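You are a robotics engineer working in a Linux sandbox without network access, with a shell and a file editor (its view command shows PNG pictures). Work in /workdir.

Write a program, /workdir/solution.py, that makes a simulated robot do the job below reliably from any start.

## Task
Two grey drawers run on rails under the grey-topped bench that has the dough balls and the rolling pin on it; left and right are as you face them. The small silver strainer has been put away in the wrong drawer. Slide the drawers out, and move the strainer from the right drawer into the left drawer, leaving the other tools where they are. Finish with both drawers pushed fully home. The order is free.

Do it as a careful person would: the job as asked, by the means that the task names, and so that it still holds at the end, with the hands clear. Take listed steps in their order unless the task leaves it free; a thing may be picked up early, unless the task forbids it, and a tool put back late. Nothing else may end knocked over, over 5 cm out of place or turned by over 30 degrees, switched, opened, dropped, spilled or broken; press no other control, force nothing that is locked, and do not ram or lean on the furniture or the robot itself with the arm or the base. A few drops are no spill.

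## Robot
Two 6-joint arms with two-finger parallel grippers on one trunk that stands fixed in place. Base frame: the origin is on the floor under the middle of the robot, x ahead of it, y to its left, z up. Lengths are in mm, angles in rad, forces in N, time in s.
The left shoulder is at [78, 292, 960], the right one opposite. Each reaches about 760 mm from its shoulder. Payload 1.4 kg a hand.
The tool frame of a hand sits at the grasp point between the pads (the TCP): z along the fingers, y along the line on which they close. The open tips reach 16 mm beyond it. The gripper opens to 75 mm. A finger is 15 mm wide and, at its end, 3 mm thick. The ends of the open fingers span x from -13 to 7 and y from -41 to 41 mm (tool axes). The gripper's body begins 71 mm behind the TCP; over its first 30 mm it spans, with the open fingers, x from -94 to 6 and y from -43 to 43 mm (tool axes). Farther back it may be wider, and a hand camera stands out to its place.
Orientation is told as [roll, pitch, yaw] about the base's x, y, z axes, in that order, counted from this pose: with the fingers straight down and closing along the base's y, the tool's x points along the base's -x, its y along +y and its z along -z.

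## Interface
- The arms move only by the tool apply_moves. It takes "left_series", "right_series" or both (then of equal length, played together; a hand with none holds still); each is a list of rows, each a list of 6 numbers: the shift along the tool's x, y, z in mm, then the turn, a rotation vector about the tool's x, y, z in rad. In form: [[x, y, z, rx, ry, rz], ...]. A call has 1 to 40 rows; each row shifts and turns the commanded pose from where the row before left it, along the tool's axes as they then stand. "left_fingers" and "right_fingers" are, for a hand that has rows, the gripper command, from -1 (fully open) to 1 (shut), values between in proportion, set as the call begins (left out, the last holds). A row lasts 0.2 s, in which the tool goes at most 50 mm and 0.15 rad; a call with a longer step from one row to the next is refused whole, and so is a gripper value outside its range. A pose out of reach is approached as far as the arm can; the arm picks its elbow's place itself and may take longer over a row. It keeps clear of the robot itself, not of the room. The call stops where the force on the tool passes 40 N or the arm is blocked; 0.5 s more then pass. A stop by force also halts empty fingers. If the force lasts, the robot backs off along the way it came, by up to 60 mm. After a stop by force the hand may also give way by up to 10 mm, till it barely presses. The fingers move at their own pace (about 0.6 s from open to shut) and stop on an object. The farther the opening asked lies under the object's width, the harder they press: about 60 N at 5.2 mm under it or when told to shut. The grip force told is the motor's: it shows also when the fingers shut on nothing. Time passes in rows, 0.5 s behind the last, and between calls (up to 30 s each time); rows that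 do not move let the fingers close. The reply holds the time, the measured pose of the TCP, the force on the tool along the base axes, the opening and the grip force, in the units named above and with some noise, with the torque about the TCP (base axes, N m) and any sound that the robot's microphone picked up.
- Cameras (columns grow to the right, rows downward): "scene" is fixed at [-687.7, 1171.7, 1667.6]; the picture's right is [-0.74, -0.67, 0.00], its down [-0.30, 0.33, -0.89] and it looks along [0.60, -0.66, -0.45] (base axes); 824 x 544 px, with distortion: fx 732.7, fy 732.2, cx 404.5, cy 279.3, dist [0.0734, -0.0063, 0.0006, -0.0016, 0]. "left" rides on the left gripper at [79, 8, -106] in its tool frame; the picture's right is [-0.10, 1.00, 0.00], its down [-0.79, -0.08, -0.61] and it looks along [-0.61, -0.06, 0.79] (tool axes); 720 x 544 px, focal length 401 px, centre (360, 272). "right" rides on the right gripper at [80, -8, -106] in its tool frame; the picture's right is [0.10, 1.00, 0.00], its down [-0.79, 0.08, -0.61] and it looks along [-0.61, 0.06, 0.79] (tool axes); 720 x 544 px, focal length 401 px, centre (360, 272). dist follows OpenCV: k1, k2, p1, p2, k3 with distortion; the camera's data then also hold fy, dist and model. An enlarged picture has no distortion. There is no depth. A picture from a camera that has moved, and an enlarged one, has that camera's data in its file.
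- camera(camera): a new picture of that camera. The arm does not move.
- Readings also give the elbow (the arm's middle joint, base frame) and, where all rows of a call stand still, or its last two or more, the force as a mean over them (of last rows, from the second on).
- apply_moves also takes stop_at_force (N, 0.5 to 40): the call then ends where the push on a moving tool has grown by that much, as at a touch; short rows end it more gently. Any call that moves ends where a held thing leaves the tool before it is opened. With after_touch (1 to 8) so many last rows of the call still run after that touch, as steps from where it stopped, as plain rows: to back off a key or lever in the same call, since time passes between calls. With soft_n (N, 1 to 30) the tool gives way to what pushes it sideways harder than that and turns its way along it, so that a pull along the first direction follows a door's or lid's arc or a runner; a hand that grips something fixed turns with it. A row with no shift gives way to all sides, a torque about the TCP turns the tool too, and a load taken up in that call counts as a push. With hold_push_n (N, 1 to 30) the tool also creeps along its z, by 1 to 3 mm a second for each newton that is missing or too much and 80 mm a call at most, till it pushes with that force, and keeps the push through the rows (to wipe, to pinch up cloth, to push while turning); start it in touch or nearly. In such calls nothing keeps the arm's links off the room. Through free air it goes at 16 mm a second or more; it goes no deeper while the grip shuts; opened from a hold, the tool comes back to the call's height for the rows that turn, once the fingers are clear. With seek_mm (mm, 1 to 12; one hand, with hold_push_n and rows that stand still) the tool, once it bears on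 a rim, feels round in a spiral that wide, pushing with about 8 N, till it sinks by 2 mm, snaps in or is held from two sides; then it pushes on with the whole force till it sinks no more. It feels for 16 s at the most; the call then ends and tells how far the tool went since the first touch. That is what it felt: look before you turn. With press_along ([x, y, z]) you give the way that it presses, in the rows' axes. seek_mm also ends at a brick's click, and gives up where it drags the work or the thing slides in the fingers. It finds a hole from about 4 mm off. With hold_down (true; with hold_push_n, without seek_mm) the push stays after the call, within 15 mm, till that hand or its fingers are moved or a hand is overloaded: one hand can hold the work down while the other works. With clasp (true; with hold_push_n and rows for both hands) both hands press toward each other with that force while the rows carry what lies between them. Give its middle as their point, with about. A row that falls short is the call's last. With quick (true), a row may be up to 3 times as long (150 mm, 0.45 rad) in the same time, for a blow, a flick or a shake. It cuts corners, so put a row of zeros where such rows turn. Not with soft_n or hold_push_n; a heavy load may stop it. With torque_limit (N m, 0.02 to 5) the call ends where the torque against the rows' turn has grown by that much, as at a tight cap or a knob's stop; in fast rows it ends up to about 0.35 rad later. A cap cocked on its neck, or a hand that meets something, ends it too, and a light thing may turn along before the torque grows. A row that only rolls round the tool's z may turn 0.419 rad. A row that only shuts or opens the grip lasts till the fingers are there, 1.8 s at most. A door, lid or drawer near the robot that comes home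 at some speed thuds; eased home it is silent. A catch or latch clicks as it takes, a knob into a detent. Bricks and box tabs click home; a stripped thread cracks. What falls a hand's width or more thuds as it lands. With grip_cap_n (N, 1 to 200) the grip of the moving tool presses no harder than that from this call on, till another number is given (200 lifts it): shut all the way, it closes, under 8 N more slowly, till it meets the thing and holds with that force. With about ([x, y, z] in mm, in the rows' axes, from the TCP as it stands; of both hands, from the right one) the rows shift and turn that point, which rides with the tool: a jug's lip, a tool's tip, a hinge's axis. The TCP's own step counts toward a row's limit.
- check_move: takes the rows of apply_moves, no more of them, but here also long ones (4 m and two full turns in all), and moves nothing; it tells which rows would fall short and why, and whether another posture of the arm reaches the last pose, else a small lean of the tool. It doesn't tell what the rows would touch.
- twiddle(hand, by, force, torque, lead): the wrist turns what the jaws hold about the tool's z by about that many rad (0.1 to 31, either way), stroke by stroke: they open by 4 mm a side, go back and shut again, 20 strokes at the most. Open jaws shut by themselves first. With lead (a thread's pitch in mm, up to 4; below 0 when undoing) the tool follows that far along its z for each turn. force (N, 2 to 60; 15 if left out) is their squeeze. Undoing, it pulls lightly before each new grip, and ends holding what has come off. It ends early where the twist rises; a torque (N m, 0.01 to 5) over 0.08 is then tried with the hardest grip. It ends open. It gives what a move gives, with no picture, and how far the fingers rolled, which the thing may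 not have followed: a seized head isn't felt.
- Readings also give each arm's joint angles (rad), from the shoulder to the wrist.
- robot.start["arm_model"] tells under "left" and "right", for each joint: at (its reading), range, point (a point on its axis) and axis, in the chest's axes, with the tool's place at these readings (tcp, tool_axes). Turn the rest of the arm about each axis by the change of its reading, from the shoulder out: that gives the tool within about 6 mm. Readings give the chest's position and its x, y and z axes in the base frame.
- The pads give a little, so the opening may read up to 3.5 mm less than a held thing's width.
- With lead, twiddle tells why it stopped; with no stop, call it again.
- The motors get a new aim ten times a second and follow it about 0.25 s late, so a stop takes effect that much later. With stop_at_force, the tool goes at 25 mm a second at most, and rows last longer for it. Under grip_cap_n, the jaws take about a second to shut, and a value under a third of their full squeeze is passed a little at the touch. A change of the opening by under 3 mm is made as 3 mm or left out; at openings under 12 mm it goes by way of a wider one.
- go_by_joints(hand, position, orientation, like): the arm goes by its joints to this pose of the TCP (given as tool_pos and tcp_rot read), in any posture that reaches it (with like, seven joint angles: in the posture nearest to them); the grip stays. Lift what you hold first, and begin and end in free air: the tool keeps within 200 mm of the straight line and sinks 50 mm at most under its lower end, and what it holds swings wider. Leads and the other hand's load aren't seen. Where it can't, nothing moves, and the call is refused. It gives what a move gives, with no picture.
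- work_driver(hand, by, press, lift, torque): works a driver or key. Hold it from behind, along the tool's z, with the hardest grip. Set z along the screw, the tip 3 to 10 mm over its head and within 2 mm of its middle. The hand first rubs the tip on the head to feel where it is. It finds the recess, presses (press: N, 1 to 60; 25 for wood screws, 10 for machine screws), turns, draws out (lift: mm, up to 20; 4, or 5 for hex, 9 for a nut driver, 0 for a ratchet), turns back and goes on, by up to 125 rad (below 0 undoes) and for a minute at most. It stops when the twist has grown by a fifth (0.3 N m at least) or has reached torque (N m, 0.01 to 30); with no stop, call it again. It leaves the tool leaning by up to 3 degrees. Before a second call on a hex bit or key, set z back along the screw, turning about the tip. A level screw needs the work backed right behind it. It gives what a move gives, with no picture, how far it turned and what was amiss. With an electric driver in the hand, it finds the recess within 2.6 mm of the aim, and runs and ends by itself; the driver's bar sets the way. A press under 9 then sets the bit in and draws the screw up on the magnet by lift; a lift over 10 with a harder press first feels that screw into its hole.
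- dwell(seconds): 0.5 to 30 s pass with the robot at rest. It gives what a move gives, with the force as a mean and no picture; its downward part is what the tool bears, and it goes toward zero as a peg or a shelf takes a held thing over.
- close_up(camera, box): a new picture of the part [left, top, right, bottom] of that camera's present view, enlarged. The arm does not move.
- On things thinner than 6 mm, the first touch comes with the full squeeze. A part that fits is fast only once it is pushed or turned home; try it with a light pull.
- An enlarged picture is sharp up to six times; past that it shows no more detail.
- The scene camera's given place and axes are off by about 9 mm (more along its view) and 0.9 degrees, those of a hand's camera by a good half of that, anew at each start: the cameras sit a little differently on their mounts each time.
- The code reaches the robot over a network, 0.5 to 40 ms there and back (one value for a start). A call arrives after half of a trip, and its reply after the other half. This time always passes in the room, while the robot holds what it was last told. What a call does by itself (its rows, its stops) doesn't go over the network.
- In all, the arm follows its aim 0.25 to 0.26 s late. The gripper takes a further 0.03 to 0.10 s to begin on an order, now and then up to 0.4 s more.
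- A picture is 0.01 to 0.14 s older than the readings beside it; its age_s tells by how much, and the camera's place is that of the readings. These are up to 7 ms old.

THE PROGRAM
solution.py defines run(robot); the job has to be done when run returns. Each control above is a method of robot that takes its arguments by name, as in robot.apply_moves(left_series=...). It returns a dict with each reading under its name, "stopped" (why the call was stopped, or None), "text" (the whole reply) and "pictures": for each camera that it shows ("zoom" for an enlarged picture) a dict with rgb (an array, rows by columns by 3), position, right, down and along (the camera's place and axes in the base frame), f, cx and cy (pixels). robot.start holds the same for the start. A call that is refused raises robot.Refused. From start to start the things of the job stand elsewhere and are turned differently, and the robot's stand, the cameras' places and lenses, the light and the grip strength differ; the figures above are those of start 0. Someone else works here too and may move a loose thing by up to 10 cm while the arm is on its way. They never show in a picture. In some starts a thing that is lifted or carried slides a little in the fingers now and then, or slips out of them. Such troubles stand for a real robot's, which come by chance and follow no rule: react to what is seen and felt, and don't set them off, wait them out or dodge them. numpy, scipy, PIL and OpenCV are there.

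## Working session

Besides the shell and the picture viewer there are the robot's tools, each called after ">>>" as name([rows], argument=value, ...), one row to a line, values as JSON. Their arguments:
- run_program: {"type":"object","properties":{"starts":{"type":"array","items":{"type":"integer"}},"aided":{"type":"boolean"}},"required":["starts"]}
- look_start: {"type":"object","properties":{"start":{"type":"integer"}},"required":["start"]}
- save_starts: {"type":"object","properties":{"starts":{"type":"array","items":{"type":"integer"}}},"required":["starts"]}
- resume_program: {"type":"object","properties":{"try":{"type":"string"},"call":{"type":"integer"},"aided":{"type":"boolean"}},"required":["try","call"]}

Start 0 reads:
clock: 0.0
left_tool_pos: [278.4, 182.4, 1019.8]
left_tcp_rot: [-0.009, 0.002, -0.003]
left_wrist_force: [-0.3, 0.1, -0.1]
left_torque: [0.0, -0.01, 0.0]
left_opening: 75.0
left_grip_force: 0.0
left_joint angles: [0.415, 0.066, 0.0, 1.6, 1.473, 1.562, 0.412]
left_elbow: [94.0, 285.0, 1222.9]
right_tool_pos: [279.8, -443.0, 985.2]
right_tcp_rot: [-0.012, 0.004, -0.005]
right_wrist_force: [-0.3, -1.1, 0.5]
right_torque: [-0.02, 0.0, 0.0]
right_opening: 75.0
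right_grip_force: 0.0
right_joint angles: [-0.49, 0.105, 0.0, 1.696, 1.339, 1.583, -0.487]
right_elbow: [102.0, -322.0, 1222.9]
chest position: [0.1, 0.0, 960.0]
chest axes: [[1.0, -0.0004, 0.0], [0.0004, 1.0, 0.0], [0.0, 0.0, 1.0]]
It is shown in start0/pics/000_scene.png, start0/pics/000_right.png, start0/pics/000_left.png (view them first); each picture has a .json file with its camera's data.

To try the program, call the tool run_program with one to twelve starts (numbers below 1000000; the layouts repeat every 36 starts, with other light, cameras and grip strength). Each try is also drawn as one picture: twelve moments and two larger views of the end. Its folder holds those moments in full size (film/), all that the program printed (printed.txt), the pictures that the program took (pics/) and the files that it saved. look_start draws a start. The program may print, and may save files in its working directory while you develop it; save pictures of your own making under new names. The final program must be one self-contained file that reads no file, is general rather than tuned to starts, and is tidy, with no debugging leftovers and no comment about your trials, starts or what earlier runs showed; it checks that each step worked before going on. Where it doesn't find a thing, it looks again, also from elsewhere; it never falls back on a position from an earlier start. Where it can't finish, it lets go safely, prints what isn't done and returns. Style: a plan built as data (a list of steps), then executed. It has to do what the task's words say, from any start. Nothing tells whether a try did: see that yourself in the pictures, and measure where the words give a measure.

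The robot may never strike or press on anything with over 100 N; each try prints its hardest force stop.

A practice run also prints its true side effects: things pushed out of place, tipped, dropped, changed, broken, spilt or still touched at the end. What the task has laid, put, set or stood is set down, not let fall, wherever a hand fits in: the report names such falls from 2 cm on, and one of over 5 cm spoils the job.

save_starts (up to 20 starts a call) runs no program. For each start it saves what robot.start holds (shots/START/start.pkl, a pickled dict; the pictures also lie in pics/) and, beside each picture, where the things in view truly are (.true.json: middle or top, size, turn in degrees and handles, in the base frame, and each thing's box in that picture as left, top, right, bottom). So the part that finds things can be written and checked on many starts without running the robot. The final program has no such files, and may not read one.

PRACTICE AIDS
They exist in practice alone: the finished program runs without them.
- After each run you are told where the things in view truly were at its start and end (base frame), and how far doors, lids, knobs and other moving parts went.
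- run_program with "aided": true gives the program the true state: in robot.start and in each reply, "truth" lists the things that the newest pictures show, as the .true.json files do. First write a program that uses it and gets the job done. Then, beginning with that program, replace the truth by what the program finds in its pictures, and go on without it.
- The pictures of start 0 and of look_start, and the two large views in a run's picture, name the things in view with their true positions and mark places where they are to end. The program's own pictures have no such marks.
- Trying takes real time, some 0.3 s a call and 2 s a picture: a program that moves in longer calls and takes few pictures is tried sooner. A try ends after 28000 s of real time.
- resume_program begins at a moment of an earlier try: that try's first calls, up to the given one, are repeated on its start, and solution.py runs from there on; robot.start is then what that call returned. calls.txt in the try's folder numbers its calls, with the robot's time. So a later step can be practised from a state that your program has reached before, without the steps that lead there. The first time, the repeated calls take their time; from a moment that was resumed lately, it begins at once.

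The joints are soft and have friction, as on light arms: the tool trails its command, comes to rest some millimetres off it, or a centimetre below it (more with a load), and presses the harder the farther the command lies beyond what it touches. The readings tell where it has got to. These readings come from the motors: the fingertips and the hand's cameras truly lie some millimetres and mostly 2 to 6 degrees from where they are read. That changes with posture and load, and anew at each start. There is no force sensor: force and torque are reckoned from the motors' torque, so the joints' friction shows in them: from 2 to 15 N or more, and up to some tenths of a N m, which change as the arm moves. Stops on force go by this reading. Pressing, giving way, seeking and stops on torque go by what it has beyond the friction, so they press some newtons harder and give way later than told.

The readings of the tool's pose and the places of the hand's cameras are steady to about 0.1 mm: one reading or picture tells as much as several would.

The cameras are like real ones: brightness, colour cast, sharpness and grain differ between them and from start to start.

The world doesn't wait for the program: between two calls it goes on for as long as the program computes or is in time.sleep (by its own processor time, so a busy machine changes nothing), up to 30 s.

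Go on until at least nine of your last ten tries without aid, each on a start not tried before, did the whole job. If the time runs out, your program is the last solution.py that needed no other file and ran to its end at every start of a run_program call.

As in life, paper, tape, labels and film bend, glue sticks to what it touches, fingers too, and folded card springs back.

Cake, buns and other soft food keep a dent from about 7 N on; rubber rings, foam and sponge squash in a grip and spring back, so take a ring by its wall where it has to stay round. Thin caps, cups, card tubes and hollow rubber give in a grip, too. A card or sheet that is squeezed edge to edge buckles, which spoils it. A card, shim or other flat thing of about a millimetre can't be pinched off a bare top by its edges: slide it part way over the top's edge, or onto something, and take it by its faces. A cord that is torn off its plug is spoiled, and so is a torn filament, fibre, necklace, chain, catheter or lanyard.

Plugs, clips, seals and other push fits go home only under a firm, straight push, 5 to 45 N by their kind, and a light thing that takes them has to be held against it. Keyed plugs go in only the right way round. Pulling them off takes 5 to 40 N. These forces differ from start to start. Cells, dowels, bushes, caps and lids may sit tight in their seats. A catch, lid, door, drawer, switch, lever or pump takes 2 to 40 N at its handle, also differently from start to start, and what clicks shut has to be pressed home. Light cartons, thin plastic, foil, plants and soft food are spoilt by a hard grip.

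```bash
cd /workdir; ls -laR . | head -50; cat start0/pics/*.json; nproc; python3 -c "import cv2, numpy, scipy; print(cv2.__version__, numpy.__version__, scipy.__version__)"; python3 --version
```

```text
.:
total 16
drwxr-xr-x  4 agent agent 4096 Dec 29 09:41 .
drwxr-xr-x 22 root  root  4096 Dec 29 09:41 ..
drwxr-xr-x  2 agent agent 4096 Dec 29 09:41 pics
drwxr-xr-x  3 agent agent 4096 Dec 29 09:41 start0

./pics:
total 8
drwxr-xr-x 2 agent agent 4096 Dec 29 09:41 .
drwxr-xr-x 4 agent agent 4096 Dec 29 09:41 ..

./start0:
total 12
drwxr-xr-x 3 agent agent 4096 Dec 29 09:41 .
drwxr-xr-x 4 agent agent 4096 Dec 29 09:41 ..
drwxr-xr-x 2 agent agent 4096 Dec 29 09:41 pics

./start0/pics:
total 1692
drwxr-xr-x 2 agent agent   4096 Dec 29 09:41 .
drwxr-xr-x 3 agent agent   4096 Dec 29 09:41 ..
-rw-r--r-- 1 agent agent    198 Jan  1  1970 000_left.json
-rw-r--r-- 1 agent agent 533180 Jan  1  1970 000_left.png
-rw-r--r-- 1 agent agent    198 Jan  1  1970 000_right.json
-rw-r--r-- 1 agent agent 448643 Jan  1  1970 000_right.png
-rw-r--r-- 1 agent agent    278 Jan  1  1970 000_scene.json
-rw-r--r-- 1 agent agent 721010 Jan  1  1970 000_scene.png
{"position": [200.3, 191.7, 1125.6], "right": [0.1014, 0.9948, -0.0097], "down": [0.7887, -0.0744, 0.6103], "along": [0.6064, -0.0695, -0.7921], "f": 401.3, "cx": 360.0, "cy": 272.0, "age_s": 0.016}{"position": [200.8, -449.8, 1091.8], "right": [-0.0929, 0.9956, -0.0109], "down": [0.7903, 0.0804, 0.6074], "along": [0.6057, 0.0478, -0.7942], "f": 401.3, "cx": 360.0, "cy": 272.0, "age_s": 0.028}{"position": [-687.7, 1171.7, 1667.6], "right": [-0.7432, -0.6691, 0.0], "down": [-0.3014, 0.3348, -0.8928], "along": [0.5973, -0.6635, -0.4505], "f": 732.7, "cx": 404.5, "cy": 279.3, "fy": 732.2, "dist": [0.0734, -0.0063, 0.0006, -0.0016, 0], "model":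 "radial", "age_s": 0.064}2
4.12.0 2.3.5 1.16.1
Python 3.13.15
```

View /workdir/start0/pics/000_scene.png

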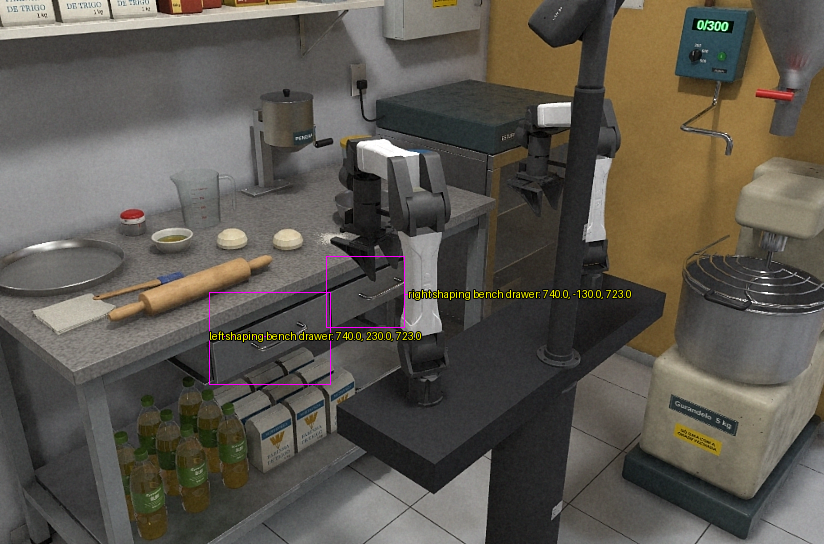

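View /workdir/start0/pics/000_right.png

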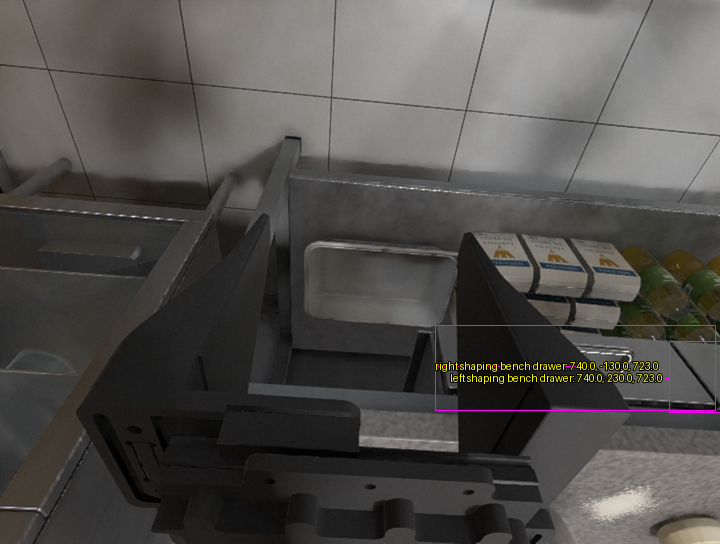

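View /workdir/start0/pics/000_left.png

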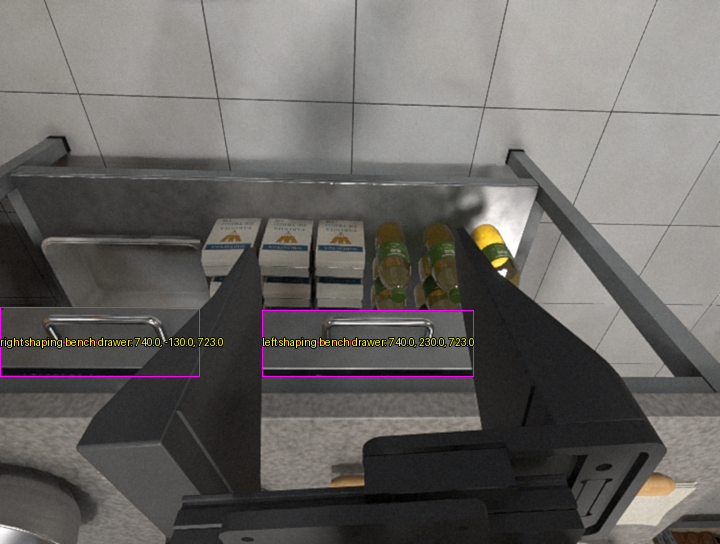

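>>> save_starts(starts=[0,1,2,3,4,5,6,7,8,9,10,11,12,13,14,15,16,17,18,19])

```text
shots/0: start.pkl, pics/000_scene.true.json, pics/000_right.true.json, pics/000_left.true.json
shots/1: start.pkl, pics/000_scene.true.json, pics/000_right.true.json, pics/000_left.true.json
shots/2: start.pkl, pics/000_scene.true.json, pics/000_right.true.json, pics/000_left.true.json
shots/3: start.pkl, pics/000_scene.true.json, pics/000_right.true.json, pics/000_left.true.json
shots/4: start.pkl, pics/000_scene.true.json, pics/000_right.true.json, pics/000_left.true.json
shots/5: start.pkl, pics/000_scene.true.json, pics/000_right.true.json, pics/000_left.true.json
shots/6: start.pkl, pics/000_scene.true.json, pics/000_right.true.json, pics/000_left.true.json
shots/7: start.pkl, pics/000_scene.true.json, pics/000_right.true.json, pics/000_left.true.json
shots/8: start.pkl, pics/000_scene.true.json, pics/000_right.true.json, pics/000_left.true.json
shots/9: start.pkl, pics/000_scene.true.json, pics/000_right.true.json, pics/000_left.true.json
shots/10: start.pkl, pics/000_scene.true.json, pics/000_right.true.json, pics/000_left.true.json
shots/11: start.pkl, pics/000_scene.true.json, pics/000_right.true.json, pics/000_left.true.json
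shots/12: start.pkl, pics/000_scene.true.json, pics/000_right.true.json, pics/000_left.true.json
shots/13: start.pkl, pics/000_scene.true.json, pics/000_right.true.json, pics/000_left.true.json
shots/14: start.pkl, pics/000_scene.true.json, pics/000_right.true.json, pics/000_left.true.json
shots/15: start.pkl, pics/000_scene.true.json, pics/000_right.true.json, pics/000_left.true.json
shots/16: start.pkl, pics/000_scene.true.json, pics/000_right.true.json, pics/000_left.true.json
shots/17: start.pkl, pics/000_scene.true.json, pics/000_right.true.json, pics/000_left.true.json
shots/18: start.pkl, pics/000_scene.true.json, pics/000_right.true.json, pics/000_left.true.json
shots/19: start.pkl, pics/000_scene.true.json, pics/000_right.true.json, pics/000_left.true.json
```

>>> look_start(start=1)

```text
clock: 0.0
left_tool_pos: [399.1, 300.1, 885.6]
left_tcp_rot: [-0.007, -0.009, -0.002]
left_wrist_force: [0.3, -0.7, -0.3]
left_torque: [-0.02, 0.0, 0.02]
left_opening: 74.9
left_grip_force: 0.1
left_joint angles: [-0.003, 0.466, 0.0, 1.625, 1.044, 1.564, -0.005]
left_elbow: [199.0, 300.1, 1195.9]
right_tool_pos: [397.9, -302.8, 884.3]
right_tcp_rot: [-0.007, -0.003, 0.0]
right_wrist_force: [0.0, 0.4, 0.2]
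right_torque: [-0.03, 0.0, 0.02]
right_opening: 74.9
right_grip_force: 0.1
right_joint angles: [-0.005, 0.468, 0.0, 1.628, 1.044, 1.578, -0.003]
right_elbow: [198.9, -301.1, 1195.9]
chest position: [-0.1, -0.1, 959.9]
chest axes: [[1.0, 0.0, 0.0], [0.0, 1.0, 0.0], [0.0, 0.0, 1.0]]
head pan, tilt: [0.044, 0.801]
pictures: runs/002_start1/pics/000_scene.png, runs/002_start1/pics/000_right.png, runs/002_start1/pics/000_left.png
```

>>> save_starts(starts=[20,21,22,23,24,25,26,27,28,29,30,31,32,33,34,35])

```text
shots/20: start.pkl, pics/000_scene.true.json, pics/000_right.true.json, pics/000_left.true.json
shots/21: start.pkl, pics/000_scene.true.json, pics/000_right.true.json, pics/000_left.true.json
shots/22: start.pkl, pics/000_scene.true.json, pics/000_right.true.json, pics/000_left.true.json
shots/23: start.pkl, pics/000_scene.true.json, pics/000_right.true.json, pics/000_left.true.json
shots/24: start.pkl, pics/000_scene.true.json, pics/000_right.true.json, pics/000_left.true.json
shots/25: start.pkl, pics/000_scene.true.json, pics/000_right.true.json, pics/000_left.true.json
shots/26: start.pkl, pics/000_scene.true.json, pics/000_right.true.json, pics/000_left.true.json
shots/27: start.pkl, pics/000_scene.true.json, pics/000_right.true.json, pics/000_left.true.json
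shots/28: start.pkl, pics/000_scene.true.json, pics/000_right.true.json, pics/000_left.true.json
shots/29: start.pkl, pics/000_scene.true.json, pics/000_right.true.json, pics/000_left.true.json
shots/30: start.pkl, pics/000_scene.true.json, pics/000_right.true.json, pics/000_left.true.json
shots/31: start.pkl, pics/000_scene.true.json, pics/000_right.true.json, pics/000_left.true.json
shots/32: start.pkl, pics/000_scene.true.json, pics/000_right.true.json, pics/000_left.true.json
shots/33: start.pkl, pics/000_scene.true.json, pics/000_right.true.json, pics/000_left.true.json
shots/34: start.pkl, pics/000_scene.true.json, pics/000_right.true.json, pics/000_left.true.json
shots/35: start.pkl, pics/000_scene.true.json, pics/000_right.true.json, pics/000_left.true.json
```

```bash
cd /workdir; cat shots/0/pics/000_scene.true.json; echo; cat shots/1/pics/000_left.true.json; echo; python3 -c "
import pickle
d=pickle.load(open('shots/0/start.pkl','rb'))
for k,v in d.items():
    if k=='pictures':
        for c,p in v.items(): print(c,{kk:(vv if kk!='rgb' else vv.shape) for kk,vv in p.items()})
    else: print(k,repr(v))
"
```

```text
{"time_s": 0.0, "things": [{"name": "right shaping bench drawer", "centre": [740.0, -130.0, 723.0], "handles": [[572.0, -130.0, 749.0]], "moves": "slides", "axis": [-1.0, 0.0, 0.0], "now": 0.0, "shut_open": [0.0, 320.0], "box": [326, 256, 404, 327]}, {"name": "left shaping bench drawer", "centre": [740.0, 230.0, 723.0], "handles": [[572.0, 230.0, 749.0]], "moves": "slides", "axis": [-1.0, 0.0, 0.0], "now": 0.0, "shut_open": [0.0, 320.0], "box": [209, 292, 330, 384]}]}
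{"time_s": 0.0, "things": [{"name": "right shaping bench drawer", "centre": [790.0, -180.0, 723.0], "handles": [[622.0, -180.0, 749.0]], "moves": "slides", "axis": [-1.0, 0.0, 0.0], "now": 0.0, "shut_open": [0.0, 320.0], "box": [0, 359, 128, 458]}, {"name": "left shaping bench drawer", "centre": [790.0, 180.0, 723.0], "handles": [[622.0, 180.0, 749.0]], "moves": "slides", "axis": [-1.0, 0.0, 0.0], "now": 0.0, "shut_open": [0.0, 320.0], "box": [76, 351, 447, 457]}, {"name": "tea strainer", "centre": [841.0, -180.0, 720.0], "size": [184.0, 65.0, 47.0], "yaw": -178.0, "tilt": 0, "foot_top_z": [696.0, 743.0], "handles": [[881.0, -179.0, 710.0]], "box": [0, 453, 53, 458]}, {"name": "rolling pin", "centre": [740.0, 330.0, 908.0], "size": [420.0, 55.0, 55.0], "yaw": -90.0, "tilt": 0, "foot_top_z": [880.0, 935.0], "handles": [[740.0, 500.0, 908.0], [740.0, 160.0, 908.0]]}, {"name": "flour bowl", "centre": [800.0, -280.0, 915.0], "size": [190.0, 185.0, 71.0], "yaw": -180.0, "tilt": 0, "foot_top_z": [880.0, 951.0]}]}
stopped None
text 'clock: 0.0\nleft_tool_pos: [278.4, 182.4, 1019.8]\nleft_tcp_rot: [-0.009, 0.002, -0.003]\nleft_wrist_force: [-0.3, 0.1, -0.1]\nleft_torque: [0.0, -0.01, 0.0]\nleft_opening: 75.0\nleft_grip_force: 0.0\nleft_joint angles: [0.415, 0.066, 0.0, 1.6, 1.473, 1.562, 0.412]\nleft_elbow: [94.0, 285.0, 1222.9]\nright_tool_pos: [279.8, -443.0, 985.2]\nright_tcp_rot: [-0.012, 0.004, -0.005]\nright_wrist_force: [-0.3, -1.1, 0.5]\nright_torque: [-0.02, 0.0, 0.0]\nright_opening: 75.0\nright_grip_force: 0.0\nright_joint angles: [-0.49, 0.105, 0.0, 1.696, 1.339, 1.583, -0.487]\nright_elbow: [102.0, -322.0, 1222.9]\nchest position: [0.1, 0.0, 960.0]\nchest axes: [[1.0, -0.0004, 0.0], [0.0004, 1.0, 0.0], [0.0, 0.0, 1.0]]'
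clock 0.0
left_tool_pos [278.4, 182.4, 1019.8]
left_tcp_rot [-0.009, 0.002, -0.003]
left_wrist_force [-0.3, 0.1, -0.1]
left_torque [0.0, -0.01, 0.0]
left_opening 75.0
left_grip_force 0.0
left_joint angles [0.415, 0.066, 0.0, 1.6, 1.473, 1.562, 0.412]
left_elbow [94.0, 285.0, 1222.9]
right_tool_pos [279.8, -443.0, 985.2]
right_tcp_rot [-0.012, 0.004, -0.005]
right_wrist_force [-0.3, -1.1, 0.5]
right_torque [-0.02, 0.0, 0.0]
right_opening 75.0
right_grip_force 0.0
right_joint angles [-0.49, 0.105, 0.0, 1.696, 1.339, 1.583, -0.487]
right_elbow [102.0, -322.0, 1222.9]
chest position [0.1, 0.0, 960.0]
chest axes [[1.0, -0.0004, 0.0], [0.0004, 1.0, 0.0], [0.0, 0.0, 1.0]]
scene {'position': array([-687.7, 1171.7, 1667.6]), 'right': array([-0.7432, -0.6691,  0.    ]), 'down': array([-0.3014,  0.3348, -0.8928]), 'along': array([ 0.5973, -0.6635, -0.4505]), 'f': 732.7, 'cx': 404.5, 'cy': 279.3, 'fy': 732.2, 'dist': array([ 0.0734, -0.0063,  0.0006, -0.0016,  0.    ]), 'model': 'radial', 'age_s': 0.064, 'rgb': (544, 824, 3)}
right {'position': array([ 200.8, -449.8, 1091.8]), 'right': array([-0.0929,  0.9956, -0.0109]), 'down': array([0.7903, 0.0804, 0.6074]), 'along': array([ 0.6057,  0.0478, -0.7942]), 'f': 401.3, 'cx': 360.0, 'cy': 272.0, 'age_s': 0.028, 'rgb': (544, 720, 3)}
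left {'position': array([ 200.3,  191.7, 1125.6]), 'right': array([ 0.1014,  0.9948, -0.0097]), 'down': array([ 0.7887, -0.0744,  0.6103]), 'along': array([ 0.6064, -0.0695, -0.7921]), 'f': 401.3, 'cx': 360.0, 'cy': 272.0, 'age_s': 0.016, 'rgb': (544, 720, 3)}
arm_model {'left': {'at': [0.41591, 0.06615, 0.0, 1.59977, 1.47376, 1.5612, 0.41242], 'range': [[-2.58309, 3.01942], [-1.53589, 2.05949], [0.0, 0.0], [0.03491, 3.05433], [-1.53589, 1.53589], [0.03491, 3.10669], [-2.05949, 2.05949]], 'point': [[60.0, 300.0, -40.9], [78.3, 291.9, 0.0], [78.3, 291.9, 0.0], [94.2, 284.8, 263.4], [322.6, 184.0, 299.9], [358.8, 168.0, 225.9], [322.6, 183.6, 190.6]], 'axis': [[0.0, 0.0, -1.0], [0.404, 0.9148, 0.0], [0.0, 0.0, 0.0], [0.404, 0.9148, 0.0], [0.404, 0.9148, 0.0], [0.9148, -0.404, 0.0019], [0.0021, 0.0095, 1.0]], 'slides': [False, False, False, False, False, False, False], 'tcp': [278.3, 182.5, 59.7], 'tool_axes': [[-1.0, 0.0034, 0.0021], [0.0034, 1.0, -0.0095], [-0.0021, -0.0095, -1.0]]}, 'right': {'at': [-0.49079, 0.1042, 0.0, 1.69594, 1.33937, 1.58266, -0.4866], 'range': [[-2.58309, 3.01942], [-1.53589, 2.05949], [0.0, 0.0], [0.03491, 3.05433], [-1.53589, 1.53589], [0.03491, 3.10669], [-2.05949, 2.05949]], 'point': [[60.0, -300.0, -40.9], [77.7, -309.4, 0.0], [77.7, -309.4, 0.0], [101.8, -322.3, 262.6], [324.3, -441.2, 265.3], [359.3, -459.9, 191.4], [324.3, -441.7, 156.0]], 'axis': [[0.0, 0.0, 1.0], [0.4713, 0.882, 0.0], [0.0, 0.0, 0.0], [0.4713, 0.882, 0.0], [0.4713, 0.882, 0.0], [-0.882, 0.4713, -0.0023], [-0.0035, -0.0115, -0.9999]], 'slides': [False, False, False, False, False, False, False], 'tcp': [279.9, -443.0, 25.2], 'tool_axes': [[-1.0, 0.0041, 0.0035], [0.0041, 0.9999, -0.0115], [-0.0035, -0.0115, -0.9999]]}}
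```

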